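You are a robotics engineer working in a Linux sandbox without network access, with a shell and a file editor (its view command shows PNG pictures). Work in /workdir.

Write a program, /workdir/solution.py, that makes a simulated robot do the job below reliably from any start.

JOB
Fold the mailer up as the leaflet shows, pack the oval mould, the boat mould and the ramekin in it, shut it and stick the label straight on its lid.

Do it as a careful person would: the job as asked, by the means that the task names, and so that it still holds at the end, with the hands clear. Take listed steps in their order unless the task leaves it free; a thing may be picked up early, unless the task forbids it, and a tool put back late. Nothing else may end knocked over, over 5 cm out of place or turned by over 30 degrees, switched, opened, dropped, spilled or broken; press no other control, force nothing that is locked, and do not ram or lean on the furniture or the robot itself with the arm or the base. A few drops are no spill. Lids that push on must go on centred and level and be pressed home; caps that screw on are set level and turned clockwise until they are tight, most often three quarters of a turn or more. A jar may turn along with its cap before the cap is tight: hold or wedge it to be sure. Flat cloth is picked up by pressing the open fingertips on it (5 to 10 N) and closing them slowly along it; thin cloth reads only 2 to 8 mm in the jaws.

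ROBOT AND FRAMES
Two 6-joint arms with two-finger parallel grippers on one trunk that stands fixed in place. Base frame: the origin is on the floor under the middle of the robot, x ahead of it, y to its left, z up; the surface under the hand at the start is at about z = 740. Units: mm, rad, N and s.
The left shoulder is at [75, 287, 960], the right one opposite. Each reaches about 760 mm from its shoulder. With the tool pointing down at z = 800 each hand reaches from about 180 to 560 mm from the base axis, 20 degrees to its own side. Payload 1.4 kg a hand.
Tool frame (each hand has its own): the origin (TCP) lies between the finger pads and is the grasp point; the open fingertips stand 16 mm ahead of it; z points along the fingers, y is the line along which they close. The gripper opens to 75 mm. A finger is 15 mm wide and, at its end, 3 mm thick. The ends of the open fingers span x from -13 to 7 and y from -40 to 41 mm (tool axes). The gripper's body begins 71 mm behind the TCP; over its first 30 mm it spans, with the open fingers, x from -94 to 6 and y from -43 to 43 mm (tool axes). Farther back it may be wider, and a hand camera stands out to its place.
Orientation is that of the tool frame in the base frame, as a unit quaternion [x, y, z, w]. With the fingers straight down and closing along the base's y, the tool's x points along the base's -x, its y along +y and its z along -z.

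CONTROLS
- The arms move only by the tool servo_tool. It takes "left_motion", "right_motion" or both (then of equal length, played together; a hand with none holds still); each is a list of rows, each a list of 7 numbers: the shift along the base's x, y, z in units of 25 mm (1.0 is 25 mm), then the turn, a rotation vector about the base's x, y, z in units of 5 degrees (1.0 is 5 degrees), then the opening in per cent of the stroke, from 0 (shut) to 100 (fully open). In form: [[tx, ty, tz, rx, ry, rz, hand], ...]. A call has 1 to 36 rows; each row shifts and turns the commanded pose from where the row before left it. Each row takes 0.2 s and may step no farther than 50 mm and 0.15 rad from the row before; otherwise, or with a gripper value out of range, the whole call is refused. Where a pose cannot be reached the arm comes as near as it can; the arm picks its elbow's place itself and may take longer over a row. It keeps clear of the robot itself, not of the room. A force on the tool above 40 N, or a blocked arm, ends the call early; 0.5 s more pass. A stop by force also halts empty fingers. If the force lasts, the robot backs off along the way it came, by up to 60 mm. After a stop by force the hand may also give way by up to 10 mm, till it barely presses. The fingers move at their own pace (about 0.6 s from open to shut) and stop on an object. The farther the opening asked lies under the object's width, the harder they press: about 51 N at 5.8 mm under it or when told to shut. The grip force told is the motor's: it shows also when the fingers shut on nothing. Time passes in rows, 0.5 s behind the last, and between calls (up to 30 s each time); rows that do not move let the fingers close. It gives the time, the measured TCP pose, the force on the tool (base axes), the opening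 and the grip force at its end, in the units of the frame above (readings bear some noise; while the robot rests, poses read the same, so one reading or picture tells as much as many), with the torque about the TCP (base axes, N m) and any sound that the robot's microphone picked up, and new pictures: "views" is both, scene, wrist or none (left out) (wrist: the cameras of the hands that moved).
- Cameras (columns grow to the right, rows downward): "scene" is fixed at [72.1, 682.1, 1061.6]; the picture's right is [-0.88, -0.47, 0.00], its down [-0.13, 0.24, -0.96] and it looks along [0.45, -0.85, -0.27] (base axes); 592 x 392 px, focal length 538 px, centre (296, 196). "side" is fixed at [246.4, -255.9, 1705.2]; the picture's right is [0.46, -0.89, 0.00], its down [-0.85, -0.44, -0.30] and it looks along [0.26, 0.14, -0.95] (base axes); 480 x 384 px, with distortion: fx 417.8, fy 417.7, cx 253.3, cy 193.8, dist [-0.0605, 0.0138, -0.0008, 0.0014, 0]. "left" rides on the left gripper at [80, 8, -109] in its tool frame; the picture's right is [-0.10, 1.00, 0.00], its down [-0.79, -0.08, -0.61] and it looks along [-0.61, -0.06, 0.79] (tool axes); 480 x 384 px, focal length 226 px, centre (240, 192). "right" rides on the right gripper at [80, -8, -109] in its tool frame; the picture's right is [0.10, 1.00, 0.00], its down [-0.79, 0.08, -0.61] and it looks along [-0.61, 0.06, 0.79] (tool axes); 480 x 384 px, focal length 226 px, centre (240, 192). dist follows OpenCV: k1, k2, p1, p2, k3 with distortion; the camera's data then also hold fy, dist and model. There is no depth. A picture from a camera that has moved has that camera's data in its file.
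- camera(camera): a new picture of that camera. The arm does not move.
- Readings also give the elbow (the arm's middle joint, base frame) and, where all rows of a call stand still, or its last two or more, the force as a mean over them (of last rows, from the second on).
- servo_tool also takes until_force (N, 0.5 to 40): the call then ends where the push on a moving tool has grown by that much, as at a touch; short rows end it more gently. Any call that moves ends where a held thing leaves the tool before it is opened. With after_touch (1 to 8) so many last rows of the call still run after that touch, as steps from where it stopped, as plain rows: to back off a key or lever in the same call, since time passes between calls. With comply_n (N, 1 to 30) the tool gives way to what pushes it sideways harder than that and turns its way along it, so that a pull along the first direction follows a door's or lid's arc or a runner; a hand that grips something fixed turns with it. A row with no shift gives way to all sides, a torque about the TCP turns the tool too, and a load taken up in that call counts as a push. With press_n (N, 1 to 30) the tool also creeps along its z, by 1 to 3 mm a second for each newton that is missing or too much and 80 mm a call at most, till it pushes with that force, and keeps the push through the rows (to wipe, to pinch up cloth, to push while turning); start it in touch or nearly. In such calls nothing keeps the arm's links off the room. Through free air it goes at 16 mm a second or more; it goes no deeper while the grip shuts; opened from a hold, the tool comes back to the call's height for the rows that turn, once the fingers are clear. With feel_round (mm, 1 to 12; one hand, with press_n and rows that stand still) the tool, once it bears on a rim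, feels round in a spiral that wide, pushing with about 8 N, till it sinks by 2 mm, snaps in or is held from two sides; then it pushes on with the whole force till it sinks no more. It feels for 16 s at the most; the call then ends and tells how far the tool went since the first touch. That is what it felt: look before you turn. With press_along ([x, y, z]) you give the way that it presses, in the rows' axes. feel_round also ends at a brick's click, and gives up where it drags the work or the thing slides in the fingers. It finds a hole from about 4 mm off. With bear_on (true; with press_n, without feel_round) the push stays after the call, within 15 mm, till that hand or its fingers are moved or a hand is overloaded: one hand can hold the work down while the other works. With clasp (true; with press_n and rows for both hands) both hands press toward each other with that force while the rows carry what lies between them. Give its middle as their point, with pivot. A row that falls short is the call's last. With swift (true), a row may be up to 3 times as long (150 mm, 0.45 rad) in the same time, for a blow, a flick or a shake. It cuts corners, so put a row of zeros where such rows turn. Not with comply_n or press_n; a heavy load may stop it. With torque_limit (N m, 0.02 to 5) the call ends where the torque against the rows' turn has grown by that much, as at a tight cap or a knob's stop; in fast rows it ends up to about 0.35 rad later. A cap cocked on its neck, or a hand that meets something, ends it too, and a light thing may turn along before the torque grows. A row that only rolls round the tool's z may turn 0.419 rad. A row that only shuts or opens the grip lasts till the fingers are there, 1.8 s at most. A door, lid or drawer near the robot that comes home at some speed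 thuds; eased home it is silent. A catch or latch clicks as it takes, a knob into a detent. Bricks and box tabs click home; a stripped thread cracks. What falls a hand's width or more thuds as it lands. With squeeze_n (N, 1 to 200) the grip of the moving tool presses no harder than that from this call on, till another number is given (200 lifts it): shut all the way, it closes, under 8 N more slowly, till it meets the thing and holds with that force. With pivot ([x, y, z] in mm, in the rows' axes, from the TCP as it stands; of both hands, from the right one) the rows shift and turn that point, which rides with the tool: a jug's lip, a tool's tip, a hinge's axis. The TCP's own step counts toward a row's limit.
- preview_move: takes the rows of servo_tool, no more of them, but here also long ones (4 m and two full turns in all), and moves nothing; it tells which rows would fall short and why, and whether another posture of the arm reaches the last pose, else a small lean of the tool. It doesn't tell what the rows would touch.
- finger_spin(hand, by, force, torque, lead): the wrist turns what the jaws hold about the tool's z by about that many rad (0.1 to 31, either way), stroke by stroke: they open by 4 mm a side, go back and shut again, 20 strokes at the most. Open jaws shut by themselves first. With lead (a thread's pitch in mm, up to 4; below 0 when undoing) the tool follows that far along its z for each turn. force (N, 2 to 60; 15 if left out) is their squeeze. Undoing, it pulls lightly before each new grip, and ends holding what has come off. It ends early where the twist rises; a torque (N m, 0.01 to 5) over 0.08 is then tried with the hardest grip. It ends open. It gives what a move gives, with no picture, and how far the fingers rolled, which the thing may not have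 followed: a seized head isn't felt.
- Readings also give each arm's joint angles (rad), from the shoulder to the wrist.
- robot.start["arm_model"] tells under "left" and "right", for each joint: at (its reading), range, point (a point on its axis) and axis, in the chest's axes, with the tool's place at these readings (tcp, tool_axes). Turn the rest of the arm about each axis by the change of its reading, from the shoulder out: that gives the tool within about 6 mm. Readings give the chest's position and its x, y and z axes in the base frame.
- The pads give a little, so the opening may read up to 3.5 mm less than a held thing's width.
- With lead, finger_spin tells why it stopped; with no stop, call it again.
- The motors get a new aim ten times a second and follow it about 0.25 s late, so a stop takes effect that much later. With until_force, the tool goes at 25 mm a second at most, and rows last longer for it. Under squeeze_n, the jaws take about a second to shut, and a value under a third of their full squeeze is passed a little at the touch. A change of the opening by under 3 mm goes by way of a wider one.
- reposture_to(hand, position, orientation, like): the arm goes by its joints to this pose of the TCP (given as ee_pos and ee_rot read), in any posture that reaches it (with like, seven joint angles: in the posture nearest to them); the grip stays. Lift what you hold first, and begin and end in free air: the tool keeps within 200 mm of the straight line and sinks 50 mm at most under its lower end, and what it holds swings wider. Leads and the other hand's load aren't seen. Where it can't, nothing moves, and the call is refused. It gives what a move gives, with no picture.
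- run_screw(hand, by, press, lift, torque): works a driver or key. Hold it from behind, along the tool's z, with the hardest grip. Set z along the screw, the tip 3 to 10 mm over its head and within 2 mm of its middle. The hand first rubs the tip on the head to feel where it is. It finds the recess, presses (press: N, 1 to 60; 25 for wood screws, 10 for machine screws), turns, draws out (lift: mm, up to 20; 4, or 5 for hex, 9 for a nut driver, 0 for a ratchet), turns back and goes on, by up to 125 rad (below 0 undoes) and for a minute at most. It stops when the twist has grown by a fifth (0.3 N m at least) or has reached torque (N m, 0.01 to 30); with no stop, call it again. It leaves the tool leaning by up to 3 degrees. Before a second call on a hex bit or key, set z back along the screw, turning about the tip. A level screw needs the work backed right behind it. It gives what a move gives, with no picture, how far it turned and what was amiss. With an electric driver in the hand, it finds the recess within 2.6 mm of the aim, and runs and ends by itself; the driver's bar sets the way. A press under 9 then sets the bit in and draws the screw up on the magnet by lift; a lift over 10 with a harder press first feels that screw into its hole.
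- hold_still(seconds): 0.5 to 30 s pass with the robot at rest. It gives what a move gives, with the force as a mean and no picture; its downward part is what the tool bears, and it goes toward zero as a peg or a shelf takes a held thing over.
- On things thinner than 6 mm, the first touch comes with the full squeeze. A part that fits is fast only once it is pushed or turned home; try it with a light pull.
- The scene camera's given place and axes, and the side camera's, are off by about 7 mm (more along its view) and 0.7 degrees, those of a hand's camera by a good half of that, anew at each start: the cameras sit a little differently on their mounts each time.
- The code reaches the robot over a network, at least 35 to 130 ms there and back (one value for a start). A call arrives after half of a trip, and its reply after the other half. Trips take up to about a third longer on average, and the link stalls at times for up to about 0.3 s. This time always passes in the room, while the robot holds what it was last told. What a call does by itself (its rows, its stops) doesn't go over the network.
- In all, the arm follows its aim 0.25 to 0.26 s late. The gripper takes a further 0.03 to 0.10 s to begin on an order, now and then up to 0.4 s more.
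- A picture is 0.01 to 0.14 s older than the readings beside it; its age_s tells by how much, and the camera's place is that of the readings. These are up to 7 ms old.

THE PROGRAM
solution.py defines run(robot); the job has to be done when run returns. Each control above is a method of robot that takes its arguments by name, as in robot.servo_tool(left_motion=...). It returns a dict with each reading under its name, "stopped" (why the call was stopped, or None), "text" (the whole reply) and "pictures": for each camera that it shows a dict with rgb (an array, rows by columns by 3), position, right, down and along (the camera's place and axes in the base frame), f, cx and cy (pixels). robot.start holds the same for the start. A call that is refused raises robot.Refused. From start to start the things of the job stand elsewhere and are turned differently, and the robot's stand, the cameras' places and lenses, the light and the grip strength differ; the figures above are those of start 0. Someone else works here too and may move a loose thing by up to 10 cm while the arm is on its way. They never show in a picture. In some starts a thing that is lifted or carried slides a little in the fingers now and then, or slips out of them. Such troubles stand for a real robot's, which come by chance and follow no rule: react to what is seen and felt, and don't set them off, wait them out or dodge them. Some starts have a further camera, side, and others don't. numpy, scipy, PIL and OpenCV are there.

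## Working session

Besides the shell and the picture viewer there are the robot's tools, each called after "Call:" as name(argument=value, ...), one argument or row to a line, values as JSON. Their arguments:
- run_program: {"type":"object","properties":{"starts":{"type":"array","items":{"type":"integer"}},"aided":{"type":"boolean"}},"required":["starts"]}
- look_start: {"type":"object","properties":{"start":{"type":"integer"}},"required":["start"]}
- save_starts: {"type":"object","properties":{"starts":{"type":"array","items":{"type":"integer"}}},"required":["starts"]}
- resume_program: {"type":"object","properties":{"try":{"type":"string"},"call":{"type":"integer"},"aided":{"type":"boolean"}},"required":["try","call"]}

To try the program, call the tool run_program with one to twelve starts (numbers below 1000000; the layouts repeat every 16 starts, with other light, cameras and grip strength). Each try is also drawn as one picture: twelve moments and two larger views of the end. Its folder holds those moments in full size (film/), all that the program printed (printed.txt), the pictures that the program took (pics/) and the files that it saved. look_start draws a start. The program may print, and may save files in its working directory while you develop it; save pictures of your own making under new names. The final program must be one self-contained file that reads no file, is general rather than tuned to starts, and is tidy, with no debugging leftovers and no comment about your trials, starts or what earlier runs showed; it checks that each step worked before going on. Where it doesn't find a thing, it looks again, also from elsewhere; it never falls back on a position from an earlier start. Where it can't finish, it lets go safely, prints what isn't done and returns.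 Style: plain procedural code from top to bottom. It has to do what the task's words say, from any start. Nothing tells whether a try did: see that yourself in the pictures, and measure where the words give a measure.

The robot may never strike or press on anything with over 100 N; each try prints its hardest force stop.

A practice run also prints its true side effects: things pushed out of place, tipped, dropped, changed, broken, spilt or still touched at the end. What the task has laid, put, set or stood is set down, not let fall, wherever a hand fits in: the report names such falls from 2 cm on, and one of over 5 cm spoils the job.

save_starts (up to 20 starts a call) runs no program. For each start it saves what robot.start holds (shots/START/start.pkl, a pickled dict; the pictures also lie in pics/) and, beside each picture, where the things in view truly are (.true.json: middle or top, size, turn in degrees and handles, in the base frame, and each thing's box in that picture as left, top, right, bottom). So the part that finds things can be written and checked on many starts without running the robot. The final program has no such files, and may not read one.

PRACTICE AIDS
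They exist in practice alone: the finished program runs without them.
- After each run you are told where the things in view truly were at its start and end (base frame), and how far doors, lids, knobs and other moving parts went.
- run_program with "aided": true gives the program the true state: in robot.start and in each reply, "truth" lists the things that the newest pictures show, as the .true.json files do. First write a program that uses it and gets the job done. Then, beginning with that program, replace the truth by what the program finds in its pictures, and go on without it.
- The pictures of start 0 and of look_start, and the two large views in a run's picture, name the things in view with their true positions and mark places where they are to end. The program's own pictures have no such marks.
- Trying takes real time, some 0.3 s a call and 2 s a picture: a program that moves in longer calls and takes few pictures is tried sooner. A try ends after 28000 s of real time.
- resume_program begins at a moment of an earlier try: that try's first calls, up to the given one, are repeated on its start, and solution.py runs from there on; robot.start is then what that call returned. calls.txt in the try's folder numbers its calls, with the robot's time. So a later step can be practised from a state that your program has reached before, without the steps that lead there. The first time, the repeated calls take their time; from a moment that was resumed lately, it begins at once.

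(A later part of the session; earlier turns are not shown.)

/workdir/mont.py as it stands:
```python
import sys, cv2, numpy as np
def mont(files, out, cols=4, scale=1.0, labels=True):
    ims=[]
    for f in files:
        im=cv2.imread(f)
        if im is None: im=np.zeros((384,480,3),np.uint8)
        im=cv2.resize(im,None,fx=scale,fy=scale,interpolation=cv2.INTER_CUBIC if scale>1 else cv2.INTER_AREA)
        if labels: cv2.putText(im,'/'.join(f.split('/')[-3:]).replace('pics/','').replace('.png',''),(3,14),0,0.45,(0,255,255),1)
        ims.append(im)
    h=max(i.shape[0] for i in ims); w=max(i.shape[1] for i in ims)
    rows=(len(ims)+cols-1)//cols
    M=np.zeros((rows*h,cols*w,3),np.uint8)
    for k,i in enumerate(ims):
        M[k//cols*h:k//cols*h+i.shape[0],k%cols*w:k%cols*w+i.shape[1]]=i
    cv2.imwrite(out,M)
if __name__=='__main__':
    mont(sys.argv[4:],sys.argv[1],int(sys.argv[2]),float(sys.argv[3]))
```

View /tmp/a.png

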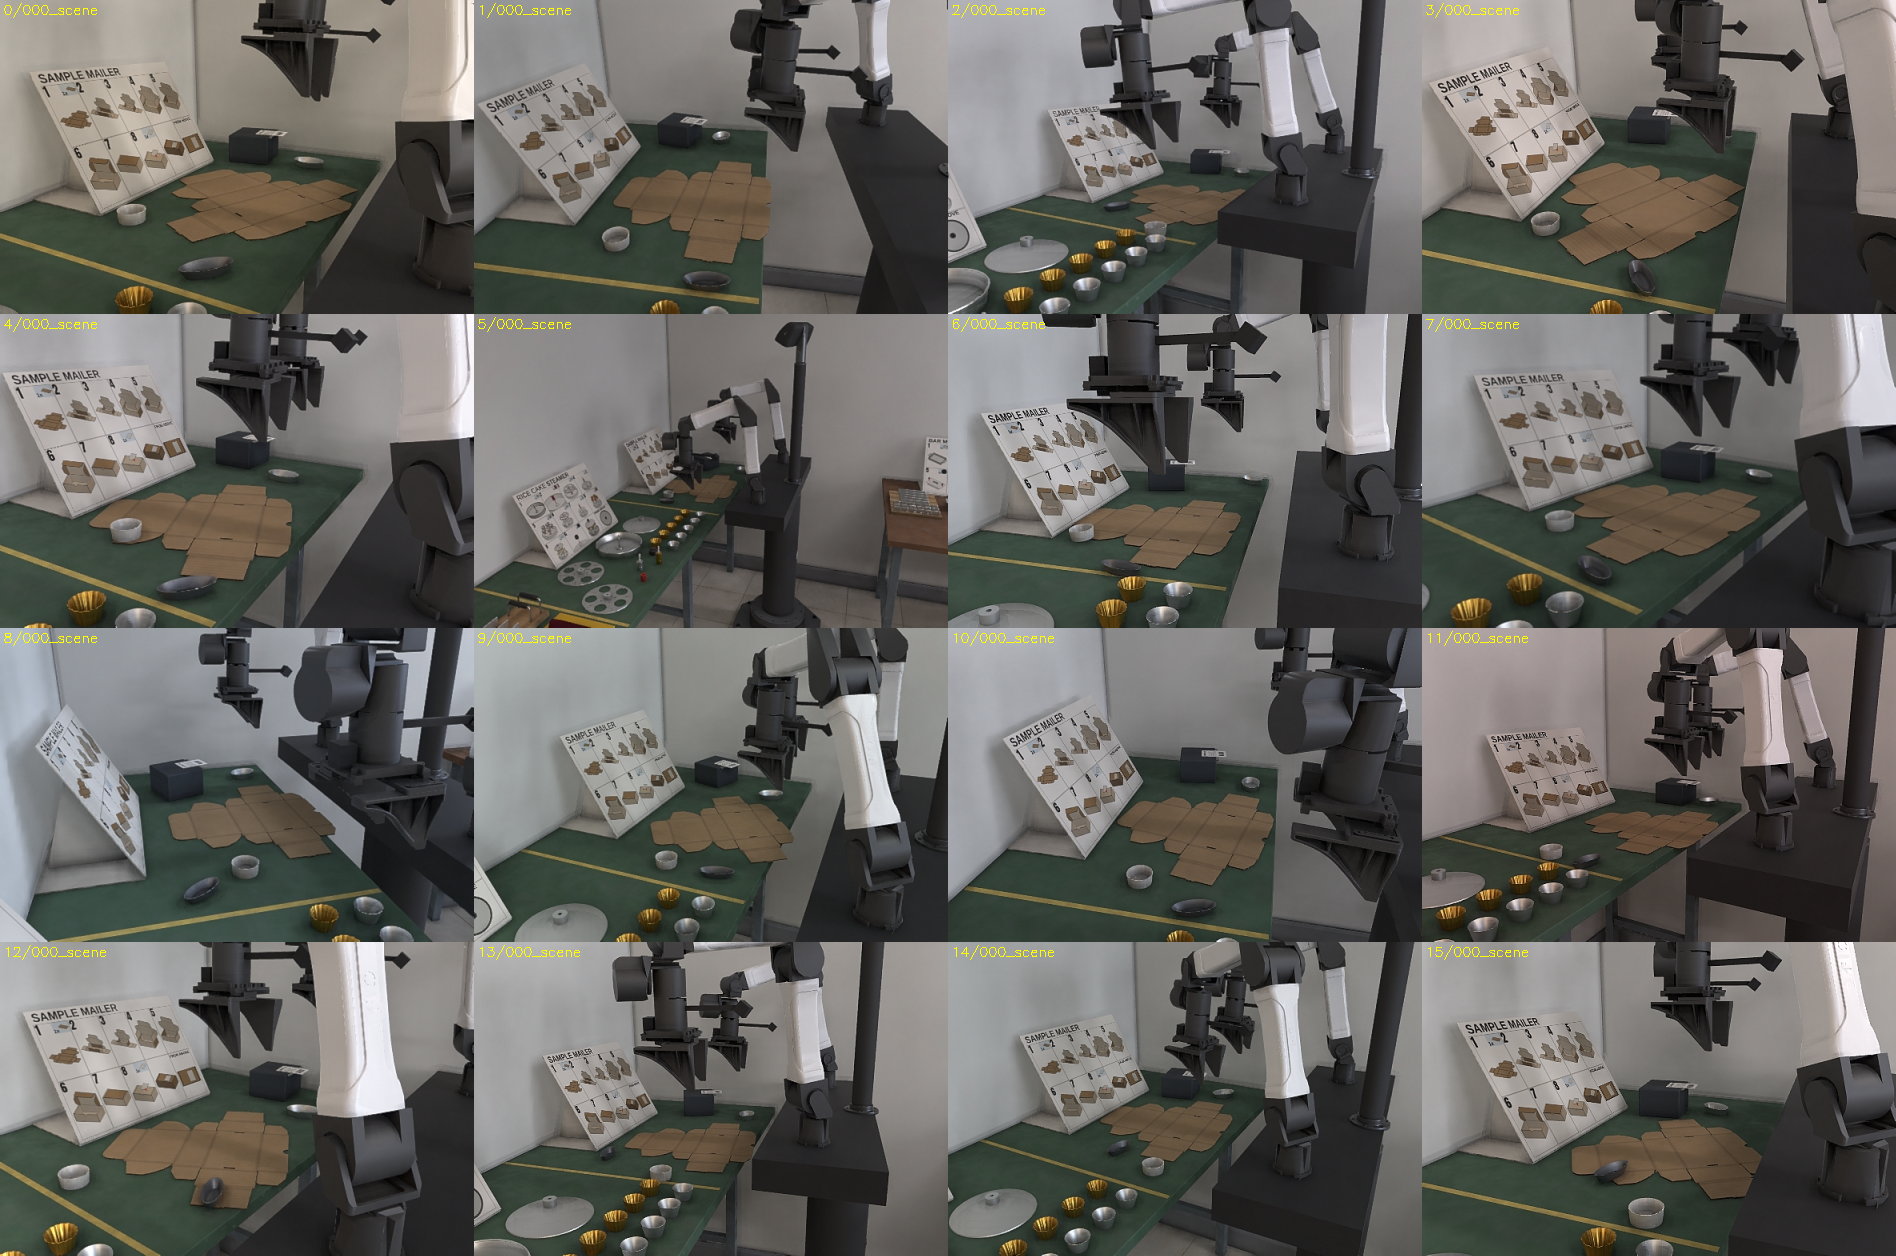

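View /tmp/b.png

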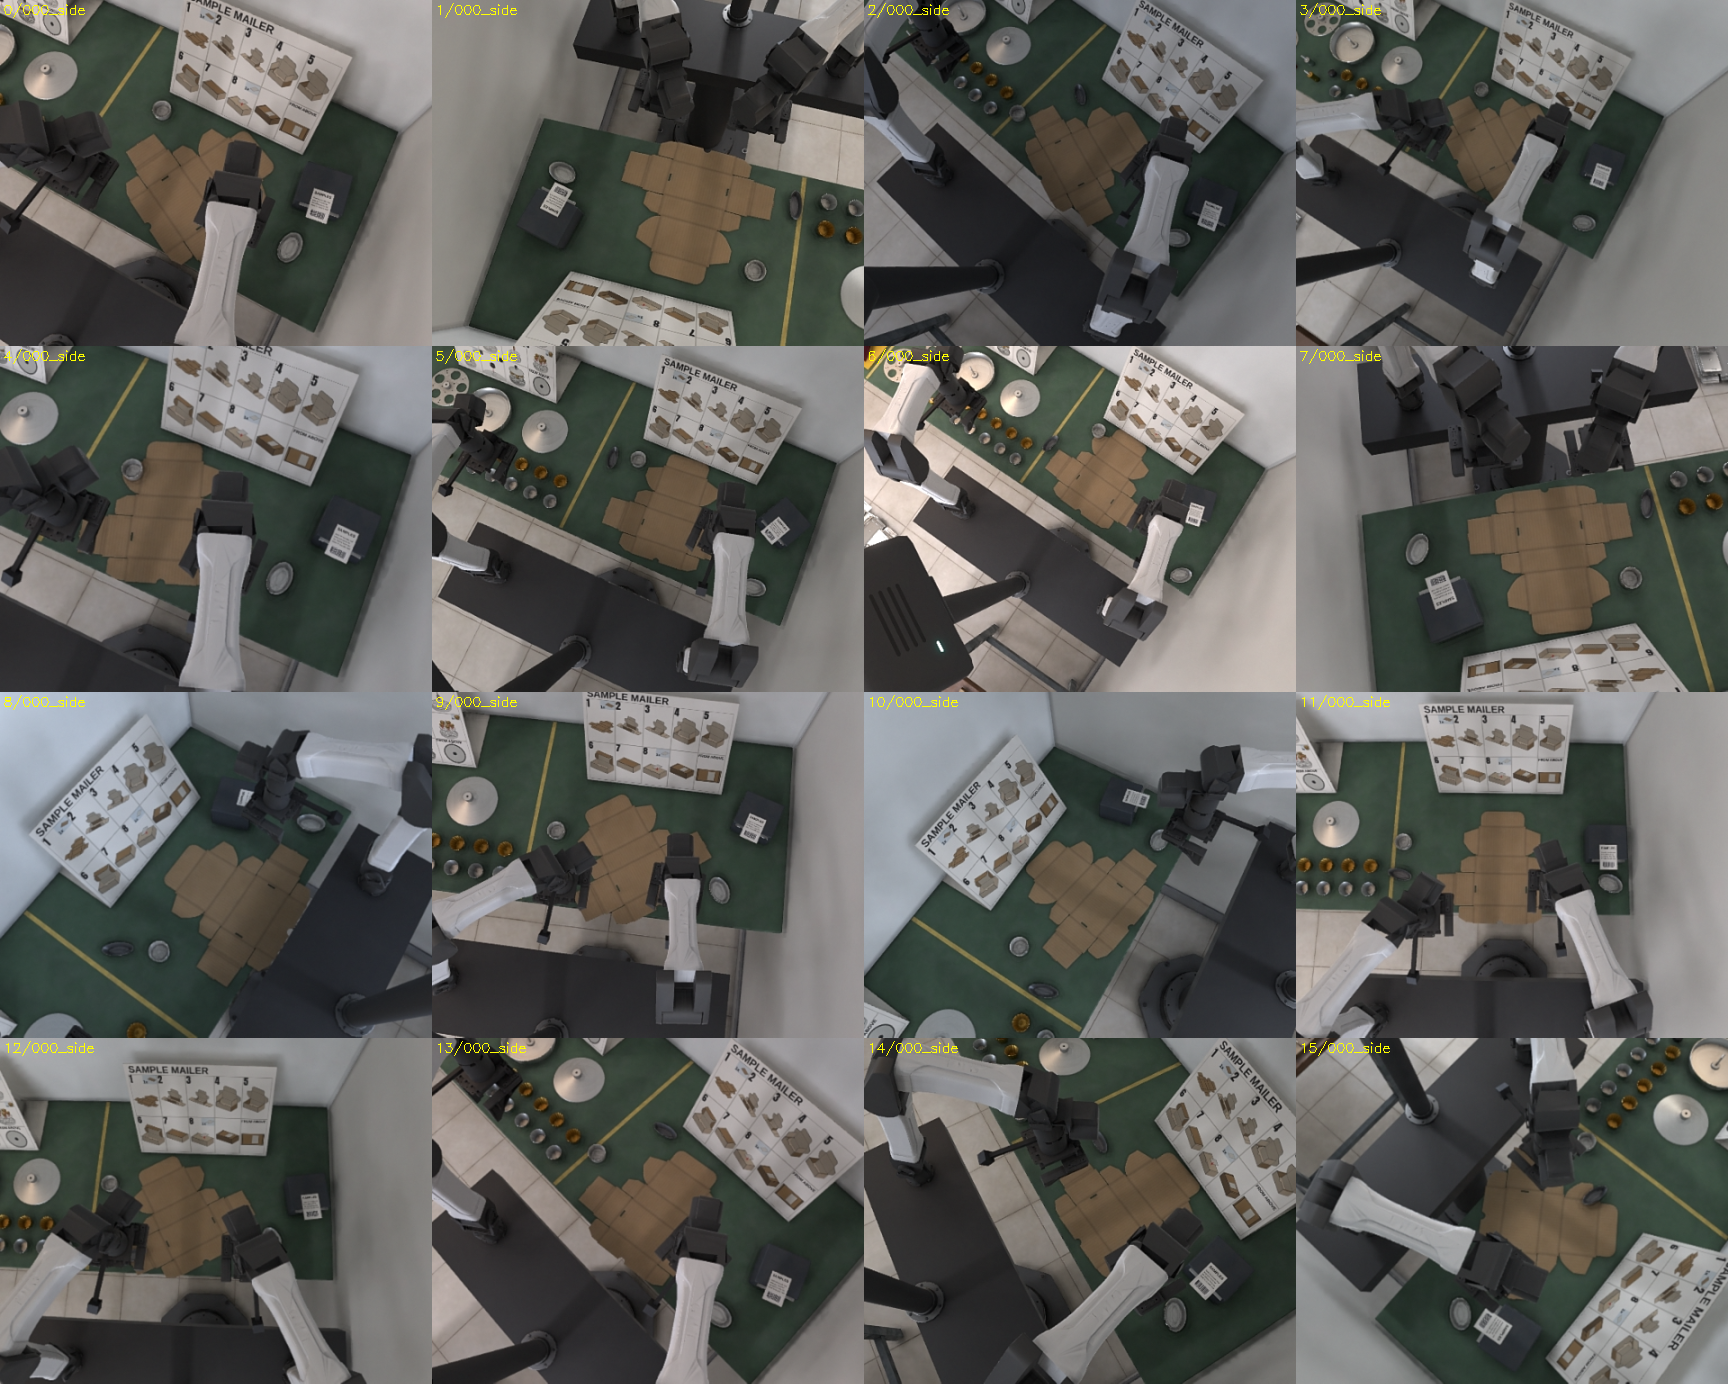

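```bash
cd /workdir; cat > solution.py <<'E'
import numpy as np, os
from scipy.spatial.transform import Rotation as Rot
import cv2
def run(robot):
    print(os.getcwd(), os.listdir('.'), os.path.exists('/workdir/mont.py'))
    st=robot.start
    cmd={h:[np.array(st[h+'_ee_pos']),Rot.from_quat(st[h+'_ee_rot'])] for h in('left','right')}
    def go(h,p,R,g=100,views='none',**k):
        p0,R0=cmd[h]; d=np.array(p,float)-p0; rv=(R*R0.inv()).as_rotvec()
        n=int(max(1,np.ceil(np.linalg.norm(d)/30),np.ceil(np.linalg.norm(rv)/0.12)))
        rows=[[*(d/n/25),*(np.degrees(rv)/n/5),g]]*n
        r=robot.servo_tool(**{h+'_motion':[[float(x) for x in q] for q in rows]},views=views,**k)
        cmd[h]=[np.array(p,float),R]
        print(h,p,r['text'])
        return r
    D=Rot.from_quat([0,1,0,0])
    def tilt(a): return Rot.from_euler('y',-a,degrees=True)*D
    go('right',[450,-250,950],tilt(40),views='wrist')
    go('right',[560,-200,880],tilt(40),views='wrist')
    go('right',[600,-200,930],tilt(40),views='wrist')
    go('right',[620,-120,850],tilt(40),views='wrist')
    go('right',[620,-40,850],tilt(40),views='wrist')
    go('right',[620,-40,930],tilt(40),views='wrist')
    go('right',[620,40,930],tilt(40),views='wrist')
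    go('right',[620,40,850],tilt(40),views='both')
E
```

```text
(no output)
```

Call:
run_program(
  starts=[11],
  aided=true,
)

```text
start 11: the program ran to its end; ended at 11 s after 8 calls; force stops 0; side effects: none; picture: runs/002_start11/film.png
truly, at the start (base frame, mm): mailer middle [427.0, -25.0, 741.0], turned -90.0 degrees; oval mould middle [450.0, -374.0, 749.0], turned -26.0 degrees; mailer inside top [431.0, -25.0, 743.0], turned -90.0 degrees; boat mould middle [470.0, 304.0, 748.0], turned 167.0 degrees; ramekin middle [577.0, 300.0, 751.0], turned 129.0 degrees; label middle [524.0, -355.0, 815.0], turned -90.0 degrees; mailer right front ear middle [348.0, -132.0, 741.0], turned to -0.0 degrees (shut 90.0, open 0.0); mailer left front ear middle [348.0, 83.0, 741.0], turned to -0.0 degrees (shut 90.0, open 0.0); mailer right wall top middle [427.0, -174.0, 741.0], turned to -0.0 degrees (shut 90.0, open 0.0); mailer right outer wall middle [427.0, -142.0, 741.0], turned to -0.0 degrees (shut 90.0, open 0.0); mailer right inner wall middle [427.0, -206.0, 741.0], turned to -0.0 degrees (shut 90.0, open 0.0); mailer left wall top middle [427.0, 125.0, 741.0], turned to -0.0 degrees (shut 90.0, open 0.0); mailer left outer wall middle [427.0, 93.0, 741.0], turned to -0.0 degrees (shut 90.0, open 0.0); mailer left inner wall middle [427.0, 157.0, 741.0], turned to -0.0 degrees (shut 90.0, open 0.0); mailer front wall middle [347.0, -24.0, 741.0], turned to -0.0 degrees (shut 90.0, open 0.0); mailer right back ear middle [506.0, -132.0, 741.0], turned to 0.0 degrees (shut 90.0, open 0.0)
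truly, at the end (base frame, mm): mailer middle [427.0, -25.0, 741.0], turned -90.0 degrees; oval mould middle [450.0, -374.0, 749.0], turned -26.0 degrees; mailer inside top [431.0, -25.0, 743.0], turned -90.0 degrees; boat mould middle [470.0, 304.0, 748.0], turned 167.0 degrees; ramekin middle [577.0, 300.0, 751.0], turned 129.0 degrees; label middle [524.0, -355.0, 815.0], turned -90.0 degrees; mailer lid middle [587.0, -25.0, 741.0], turned to -0.0 degrees (shut 90.0, open 0.0); mailer tuck flap middle [662.0, -25.0, 741.0], turned to -0.0 degrees (shut 90.0, open 0.0); mailer right lid wing middle [587.0, -123.0, 741.0], turned to 0.0 degrees (shut 90.0, open 0.0); mailer back wall middle [508.0, -25.0, 741.0], turned to -0.0 degrees (shut 90.0, open 0.0); mailer left lid wing middle [587.0, 73.0, 741.0], turned to 0.0 degrees (shut 90.0, open 0.0); mailer right back ear middle [506.0, -132.0, 741.0], turned to 0.0 degrees (shut 90.0, open 0.0); mailer left back ear middle [506.0, 83.0, 741.0], turned to 0.0 degrees (shut 90.0, open 0.0); mailer right outer wall middle [427.0, -142.0, 741.0], turned to -0.0 degrees (shut 90.0, open 0.0); mailer left front ear middle [348.0, 83.0, 741.0], turned to -0.0 degrees (shut 90.0, open 0.0); leaflet middle [849.0, -15.0, 873.0], turned -90.0 degrees
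truly, parts that move: mailer right front ear turns from 90 (shut) to 0 (open) degrees: -0 at the start, -0 to -0 on the way, -0 at the end; mailer left front ear turns from 90 (shut) to 0 (open) degrees: -0 at the start, -0 to -0 on the way, -0 at the end; mailer right wall top turns from 90 (shut) to 0 (open) degrees: -0 at the start, -0 to -0 on the way, -0 at the end; mailer right outer wall turns from 90 (shut) to 0 (open) degrees: -0 at the start, -0 to -0 on the way, -0 at the end; mailer right inner wall turns from 90 (shut) to 0 (open) degrees: -0 at the start, -0 to -0 on the way, -0 at the end; mailer left wall top turns from 90 (shut) to 0 (open) degrees: -0 at the start, -0 to -0 on the way, -0 at the end; mailer left outer wall turns from 90 (shut) to 0 (open) degrees: -0 at the start, -0 to -0 on the way, -0 at the end; mailer left inner wall turns from 90 (shut) to 0 (open) degrees: -0 at the start, -0 to -0 on the way, -0 at the end
1.0, 133.6, 954.6]
left_ee_rot: [0.007, 1.0, -0.007, -0.007]
left_ft_force: [-0.3, -0.7, 0.3]
left_moment: [-0.01, 0.0, 0.01]
left_width: 74.9
left_grip_force: 0.1
left_joint angles: [0.52, 0.23, 0.0, 1.67, 1.246, 1.552, 0.506]
left_elbow: [130.5, 261.7, 1218.2]
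right_ee_pos: [620.4, -36.3, 925.5]
right_ee_rot: [-0.006, 0.936, 0.011, 0.351]
right_ft_force: [-4.7, -3.5, -0.2]
right_moment: [0.02, -0.05, 0.11]
right_width: 75.0
right_grip_force: 0.1
right_joint angles: [0.492, 1.183, 0.0, 0.312, 0.981, 1.864, 0.377]
right_elbow: [292.5, -173.3, 1059.8]
right hand out of reach, approached as far as the arm can: row 3 (row 3: the arm is stretched; short by 16.0 mm and 0.0 rad)
right joints allow a turn about the tool's z of: [1.571, 0.0]
chest position: [0.1, -0.1, 960.0]
chest axes: [[1.0, 0.0, 0.0], [0.0, 1.0, 0.0], [0.0, 0.0, 1.0]]
right [620, 40, 930] time_s: 9.4
left_ee_pos: [301.0, 133.6, 954.6]
left_ee_rot: [0.007, 1.0, -0.007, -0.007]
left_ft_force: [0.1, -0.1, 0.3]
left_moment: [-0.01, 0.04, -0.03]
left_width: 74.9
left_grip_force: 0.1
left_joint angles: [0.52, 0.23, 0.0, 1.67, 1.246, 1.552, 0.506]
left_elbow: [130.5, 261.7, 1218.2]
right_ee_pos: [619.8, -34.9, 927.6]
right_ee_rot: [-0.007, 0.936, 0.012, 0.352]
right_ft_force: [-2.1, -1.2, 0.7]
right_moment: [0.06, -0.04, 0.11]
right_width: 75.0
right_grip_force: 0.1
right_joint angles: [0.496, 1.194, 0.0, 0.283, 0.998, 1.866, 0.38]
right_elbow: [292.6, -172.4, 1058.0]
right hand out of reach, approached as far as the arm can: row 1 (row 1: the arm is stretched; short by 23.0 mm and 0.0 rad)
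right joints allow a turn about the tool's z of: [1.571, 0.0]
chest position: [0.1, -0.1, 960.0]
chest axes: [[1.0, 0.0, 0.0], [0.0, 1.0, 0.0], [0.0, 0.0, 1.0]]
right [620, 40, 850] time_s: 10.6
left_ee_pos: [301.0, 133.6, 954.6]
left_ee_rot: [0.007, 1.0, -0.007, -0.007]
left_ft_force: [0.0, 0.4, -0.7]
left_moment: [0.0, 0.02, 0.01]
left_width: 74.9
left_grip_force: 0.1
left_joint angles: [0.52, 0.23, 0.0, 1.67, 1.246, 1.552, 0.506]
left_elbow: [130.5, 261.7, 1218.2]
right_ee_pos: [611.4, -38.7, 819.4]
right_ee_rot: [-0.012, 0.949, -0.009, 0.316]
right_ft_force: [9.9, 5.9, 1.0]
right_moment: [-0.04, 0.11, 0.1]
right_width: 75.0
right_grip_force: 0.3
right_joint angles: [0.497, 1.161, 0.0, 0.749, 0.654, 1.869, 0.382]
right_elbow: [288.8, -172.2, 1064.0]
right joints allow a turn about the tool's z of: [1.571, -2.443]
chest position: [0.1, -0.1, 960.0]
chest axes: [[1.0, 0.0, 0.0], [0.0, 1.0, 0.0], [0.0, 0.0, 1.0]]
```

```bash
cd /workdir; ls -R runs/002_start11; head -c 600 runs/002_start11/printed.txt; cat runs/002_start11/calls.txt | cut -c1-200; python3 mont.py /tmp/a.png 3 1.3 runs/002_start11/pics/00[1-6]_right.png
```

```text
runs/002_start11:
calls.txt
film
film.png
pics
printed.txt
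solution.py

runs/002_start11/film:
00_0s.png
01_0s.png
02_6s.png
03_6s.png
04_6s.png
05_6s.png
06_11s.png
07_11s.png
08_11s.png
09_11s.png
10_11s.png
11_11s.png

runs/002_start11/pics:
000_left.json
000_left.png
000_right.json
000_right.png
000_scene.json
000_scene.png
000_side.json
000_side.png
001_right.json
001_right.png
002_right.json
002_right.png
003_right.json
003_right.png
004_right.json
004_right.png
006_right.json
006_right.png
007_right.json
007_right.png
008_right.json
008_right.png
009_right.json
009_right.png
009_scene.json
009_scene.png
/workdir/runs/002_start11 ['.link', 'solution.py', 'printed.txt', 'pics'] True
right [450, -250, 950] time_s: 1.8
left_ee_pos: [300.9, 133.6, 954.6]
left_ee_rot: [0.007, 1.0, -0.007, -0.007]
left_ft_force: [0.1, 1.0, 0.7]
left_moment: [-0.01, 0.01, 0.0]
left_width: 74.9
left_grip_force: 0.1
left_joint angles: [0.52, 0.23, 0.0, 1.67, 1.246, 1.552, 0.506]
left_elbow: [130.5, 261.7, 1218.2]
right_ee_pos: [441.1, -245.6, 940.8]
right_ee_rot: [0.003, 0.95, 0.006, 0.311]
right_ft_force: [5.5, 2.7, 0.9]
right_moment: [0.05, 0.16, 0.02]
right_width: 75.0
right_grip_force: 0.1
right_joint angles: [0.161 1.8 s servo_tool
2 3.4 s servo_tool
3 4.6 s servo_tool
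4 6.0 s servo_tool
5 7.2 s servo_tool
6 8.6 s servo_tool
7 9.4 s servo_tool
8 10.6 s servo_tool
```

View /tmp/a.png

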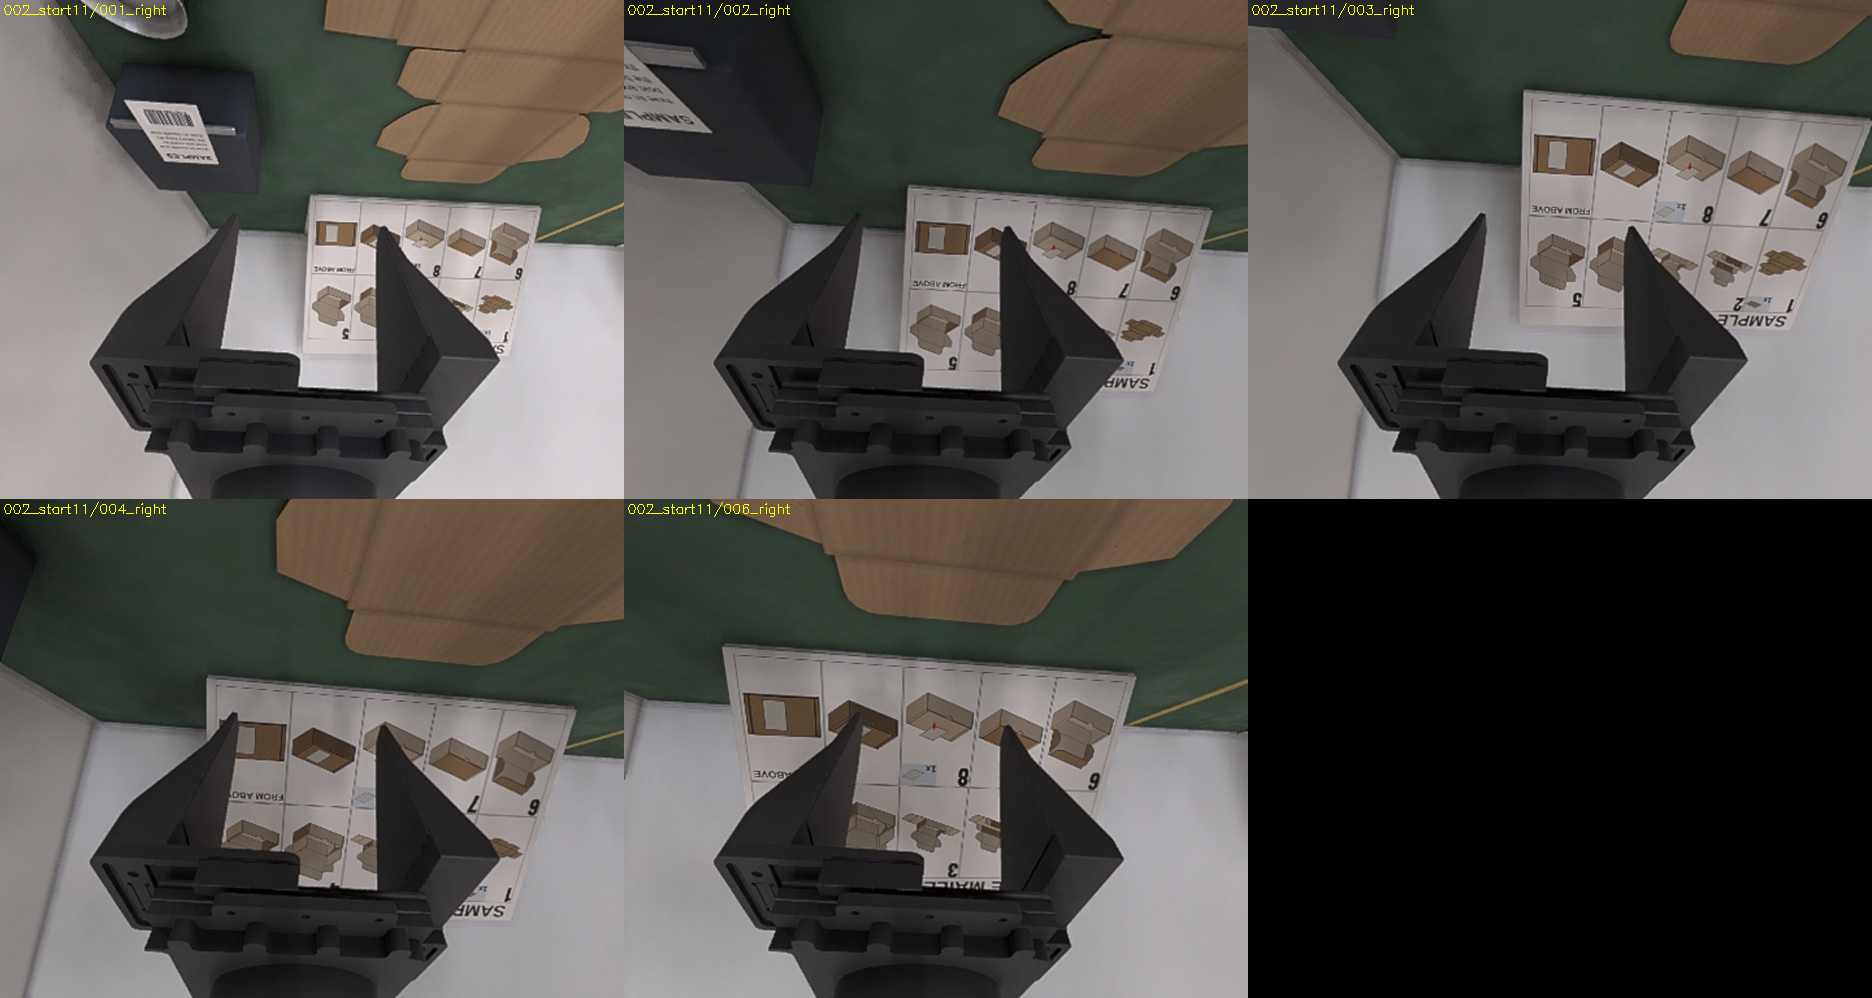

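```bash
cd /workdir; cat > solution.py <<'E'
import numpy as np, os, pickle
from scipy.spatial.transform import Rotation as Rot
import cv2
def run(robot):
    st=robot.start
    cmd={h:[np.array(st[h+'_ee_pos']),Rot.from_quat(st[h+'_ee_rot'])] for h in('left','right')}
    def go(h,p,R,g=100,views='none',**k):
        p0,R0=cmd[h]; d=np.array(p,float)-p0; rv=(R*R0.inv()).as_rotvec()
        n=int(max(1,np.ceil(np.linalg.norm(d)/30),np.ceil(np.linalg.norm(rv)/0.12)))
        rows=[[*(d/n/25),*(np.degrees(rv)/n/5),g]]*n
        r=robot.servo_tool(**{h+'_motion':[[float(x) for x in q] for q in rows]},views=views,**k)
        cmd[h]=[np.array(p,float),R]
        return r
    D=Rot.from_quat([0,1,0,0])
    def tilt(a): return Rot.from_euler('y',-a,degrees=True)*D
    r=go('right',[450,-200,980],tilt(45),views='wrist')
    L=[t for t in r['truth'] if t['name']=='leaflet'] if isinstance(r['truth'],list) else r['truth']
    print(L)
    c=np.array(L[0]['centre'])
    for dz,dx in ((100,-45),(0,-100)):
      for dy in (-150,-75,0,75,150):
        r=go('right',c+[dx,dy,dz],tilt(45),views='wrist')
        print(r['right_ee_pos'],r['stopped'])
E
```

```text
(no output)
```

Call:
run_program(
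  starts=[8],
  aided=true,
)

```text
start 8: the program crashed; ended at 2 s after 1 calls; force stops 0; side effects: none; picture: runs/003_start8/film.png
truly, at the start (base frame, mm): mailer middle [275.0, -117.0, 741.0], turned -90.0 degrees; oval mould middle [281.0, -426.0, 749.0], turned -66.0 degrees; mailer inside top [279.0, -117.0, 743.0], turned -90.0 degrees; boat mould middle [511.0, 170.0, 748.0], turned 128.0 degrees; ramekin middle [419.0, 116.0, 751.0], turned -2.0 degrees; label middle [448.0, -364.0, 815.0], turned -71.0 degrees; plain silver cup middle [268.0, 375.0, 753.0], turned -141.0 degrees; fluted gold cup middle [344.0, 375.0, 753.0], turned -141.0 degrees; plain silver cup middle [268.0, 450.0, 753.0], turned -154.0 degrees; mailer right wall top middle [276.0, -267.0, 741.0], turned to -0.0 degrees (shut 90.0, open 0.0); fluted gold cup middle [344.0, 450.0, 753.0], turned -154.0 degrees; mailer right outer wall middle [276.0, -234.0, 741.0], turned to -0.0 degrees (shut 90.0, open 0.0); mailer right inner wall middle [276.0, -298.0, 741.0], turned to -0.0 degrees (shut 90.0, open 0.0); plain silver cup middle [268.0, 300.0, 753.0], turned -128.0 degrees; mailer right back ear middle [355.0, -224.0, 741.0], turned to 0.0 degrees (shut 90.0, open 0.0); fluted gold cup middle [344.0, 300.0, 753.0], turned -128.0 degrees
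truly, at the end (base frame, mm): mailer middle [275.0, -117.0, 741.0], turned -90.0 degrees; oval mould middle [281.0, -426.0, 749.0], turned -66.0 degrees; mailer inside top [279.0, -117.0, 743.0], turned -90.0 degrees; boat mould middle [511.0, 170.0, 748.0], turned 128.0 degrees; ramekin middle [419.0, 116.0, 751.0], turned -2.0 degrees; label middle [448.0, -364.0, 815.0], turned -71.0 degrees; plain silver cup middle [268.0, 375.0, 753.0], turned -141.0 degrees; fluted gold cup middle [344.0, 375.0, 753.0], turned -141.0 degrees; plain silver cup middle [268.0, 450.0, 753.0], turned -154.0 degrees; fluted gold cup middle [344.0, 450.0, 753.0], turned -154.0 degrees; plain silver cup middle [268.0, 300.0, 753.0], turned -128.0 degrees; fluted gold cup middle [344.0, 300.0, 753.0], turned -128.0 degrees; plain silver cup middle [268.0, 525.0, 753.0], turned -167.0 degrees; mailer right lid wing middle [436.0, -214.0, 741.0], turned to 0.0 degrees (shut 90.0, open 0.0); fluted gold cup middle [344.0, 525.0, 753.0], turned -167.0 degrees; label feeder middle [490.0, -349.0, 777.0], turned -71.0 degrees
truly, parts that move: mailer right wall top turns from 90 (shut) to 0 (open) degrees: -0 at the start, -0 to -0 on the way, -0 at the end; mailer right outer wall turns from 90 (shut) to 0 (open) degrees: -0 at the start, -0 to -0 on the way, -0 at the end; mailer right inner wall turns from 90 (shut) to 0 (open) degrees: -0 at the start, -0 to -0 on the way, -0 at the end; mailer right back ear turns from 90 (shut) to 0 (open) degrees: 0 at the start, 0 to 0 on the way, 0 at the end; mailer right lid wing turns from 90 (shut) to 0 (open) degrees: 0 at the start, 0 to 0 on the way, 0 at the end
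[]
Traceback (most recent call last):
  File "solution.py", line 19, in run
    c=np.array(L[0]['centre'])
               ~^^^
IndexError: list index out of range
```

```bash
cd /workdir; python3 - <<'E'
s=open('solution.py').read()
i=s.index("    L=[t")
s=s[:i]+'''    c=np.array([690,-100,873.])
    for dz,dx in ((115,-30),(10,-90)):
      for dy in (-150,-75,0,75,150)[::1 if dz>50 else -1]:
        r=go('right',c+[dx,dy,dz],tilt(55),views='wrist')
'''
open('solution.py','w').write(s)
E
```

```text
(no output)
```

Call:
run_program(
  starts=[8],
)

```text
start 8: the program ran to its end; ended at 15 s after 11 calls; force stops 0; side effects: none; picture: runs/004_start8/film.png
truly, at the start (base frame, mm): mailer middle [275.0, -117.0, 741.0], turned -90.0 degrees; oval mould middle [281.0, -426.0, 749.0], turned -66.0 degrees; mailer inside top [279.0, -117.0, 743.0], turned -90.0 degrees; boat mould middle [511.0, 170.0, 748.0], turned 128.0 degrees; ramekin middle [419.0, 116.0, 751.0], turned -2.0 degrees; label middle [448.0, -364.0, 815.0], turned -71.0 degrees; plain silver cup middle [268.0, 375.0, 753.0], turned -141.0 degrees; fluted gold cup middle [344.0, 375.0, 753.0], turned -141.0 degrees; plain silver cup middle [268.0, 450.0, 753.0], turned -154.0 degrees; mailer right wall top middle [276.0, -267.0, 741.0], turned to -0.0 degrees (shut 90.0, open 0.0); fluted gold cup middle [344.0, 450.0, 753.0], turned -154.0 degrees; mailer right outer wall middle [276.0, -234.0, 741.0], turned to -0.0 degrees (shut 90.0, open 0.0); mailer right inner wall middle [276.0, -298.0, 741.0], turned to -0.0 degrees (shut 90.0, open 0.0); plain silver cup middle [268.0, 300.0, 753.0], turned -128.0 degrees; mailer right back ear middle [355.0, -224.0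, 741.0], turned to 0.0 degrees (shut 90.0, open 0.0); fluted gold cup middle [344.0, 300.0, 753.0], turned -128.0 degrees
truly, at the end (base frame, mm): mailer middle [275.0, -117.0, 741.0], turned -90.0 degrees; oval mould middle [281.0, -426.0, 749.0], turned -66.0 degrees; mailer inside top [279.0, -117.0, 743.0], turned -90.0 degrees; boat mould middle [511.0, 170.0, 748.0], turned 128.0 degrees; ramekin middle [419.0, 116.0, 751.0], turned -2.0 degrees; label middle [448.0, -364.0, 815.0], turned -71.0 degrees; label feeder middle [490.0, -349.0, 777.0], turned -71.0 degrees; plain silver cup middle [268.0, 375.0, 753.0], turned -141.0 degrees; fluted gold cup middle [344.0, 375.0, 753.0], turned -141.0 degrees; plain silver cup middle [268.0, 450.0, 753.0], turned -154.0 degrees; fluted gold cup middle [344.0, 450.0, 753.0], turned -154.0 degrees; plain silver cup middle [268.0, 300.0, 753.0], turned -128.0 degrees; fluted gold cup middle [344.0, 300.0, 753.0], turned -128.0 degrees; mailer right lid wing middle [436.0, -214.0, 741.0], turned to 0.0 degrees (shut 90.0, open 0.0); plain silver cup middle [268.0, 525.0, 753.0], turned -167.0 degrees; fluted gold cup middle [344.0, 525.0, 753.0], turned -167.0 degrees
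truly, parts that move: mailer right wall top turns from 90 (shut) to 0 (open) degrees: -0 at the start, -0 to -0 on the way, -0 at the end; mailer right outer wall turns from 90 (shut) to 0 (open) degrees: -0 at the start, -0 to -0 on the way, -0 at the end; mailer right inner wall turns from 90 (shut) to 0 (open) degrees: -0 at the start, -0 to -0 on the way, -0 at the end; mailer right back ear turns from 90 (shut) to 0 (open) degrees: 0 at the start, 0 to 0 on the way, 0 at the end; mailer right lid wing turns from 90 (shut) to 0 (open) degrees: 0 at the start, 0 to 0 on the way, 0 at the end; mailer lid turns from 90 (shut) to 0 (open) degrees: -0 at the start, -0 to -0 on the way, -0 at the end; mailer tuck flap turns from 90 (shut) to 0 (open) degrees: -0 at the start, -0 to -0 on the way, -0 at the end; mailer left lid wing turns from 90 (shut) to 0 (open) degrees: 0 at the start, 0 to 0 on the way, 0 at the end
```

```bash
cd /workdir; python3 - <<'E'
import cv2,glob,numpy as np
fs=sorted(glob.glob('runs/004_start8/pics/*_right.png'))[2:]
ims=[cv2.resize(cv2.imread(f)[::-1,::-1][120:],None,fx=1.3,fy=1.3,interpolation=cv2.INTER_CUBIC) for f in fs]
while len(ims)%3: ims.append(ims[0]*0)
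cv2.imwrite('/tmp/a.png',np.vstack([np.hstack(ims[i:i+3]) for i in range(0,len(ims),3)]))
E
```

```text
(no output)
```

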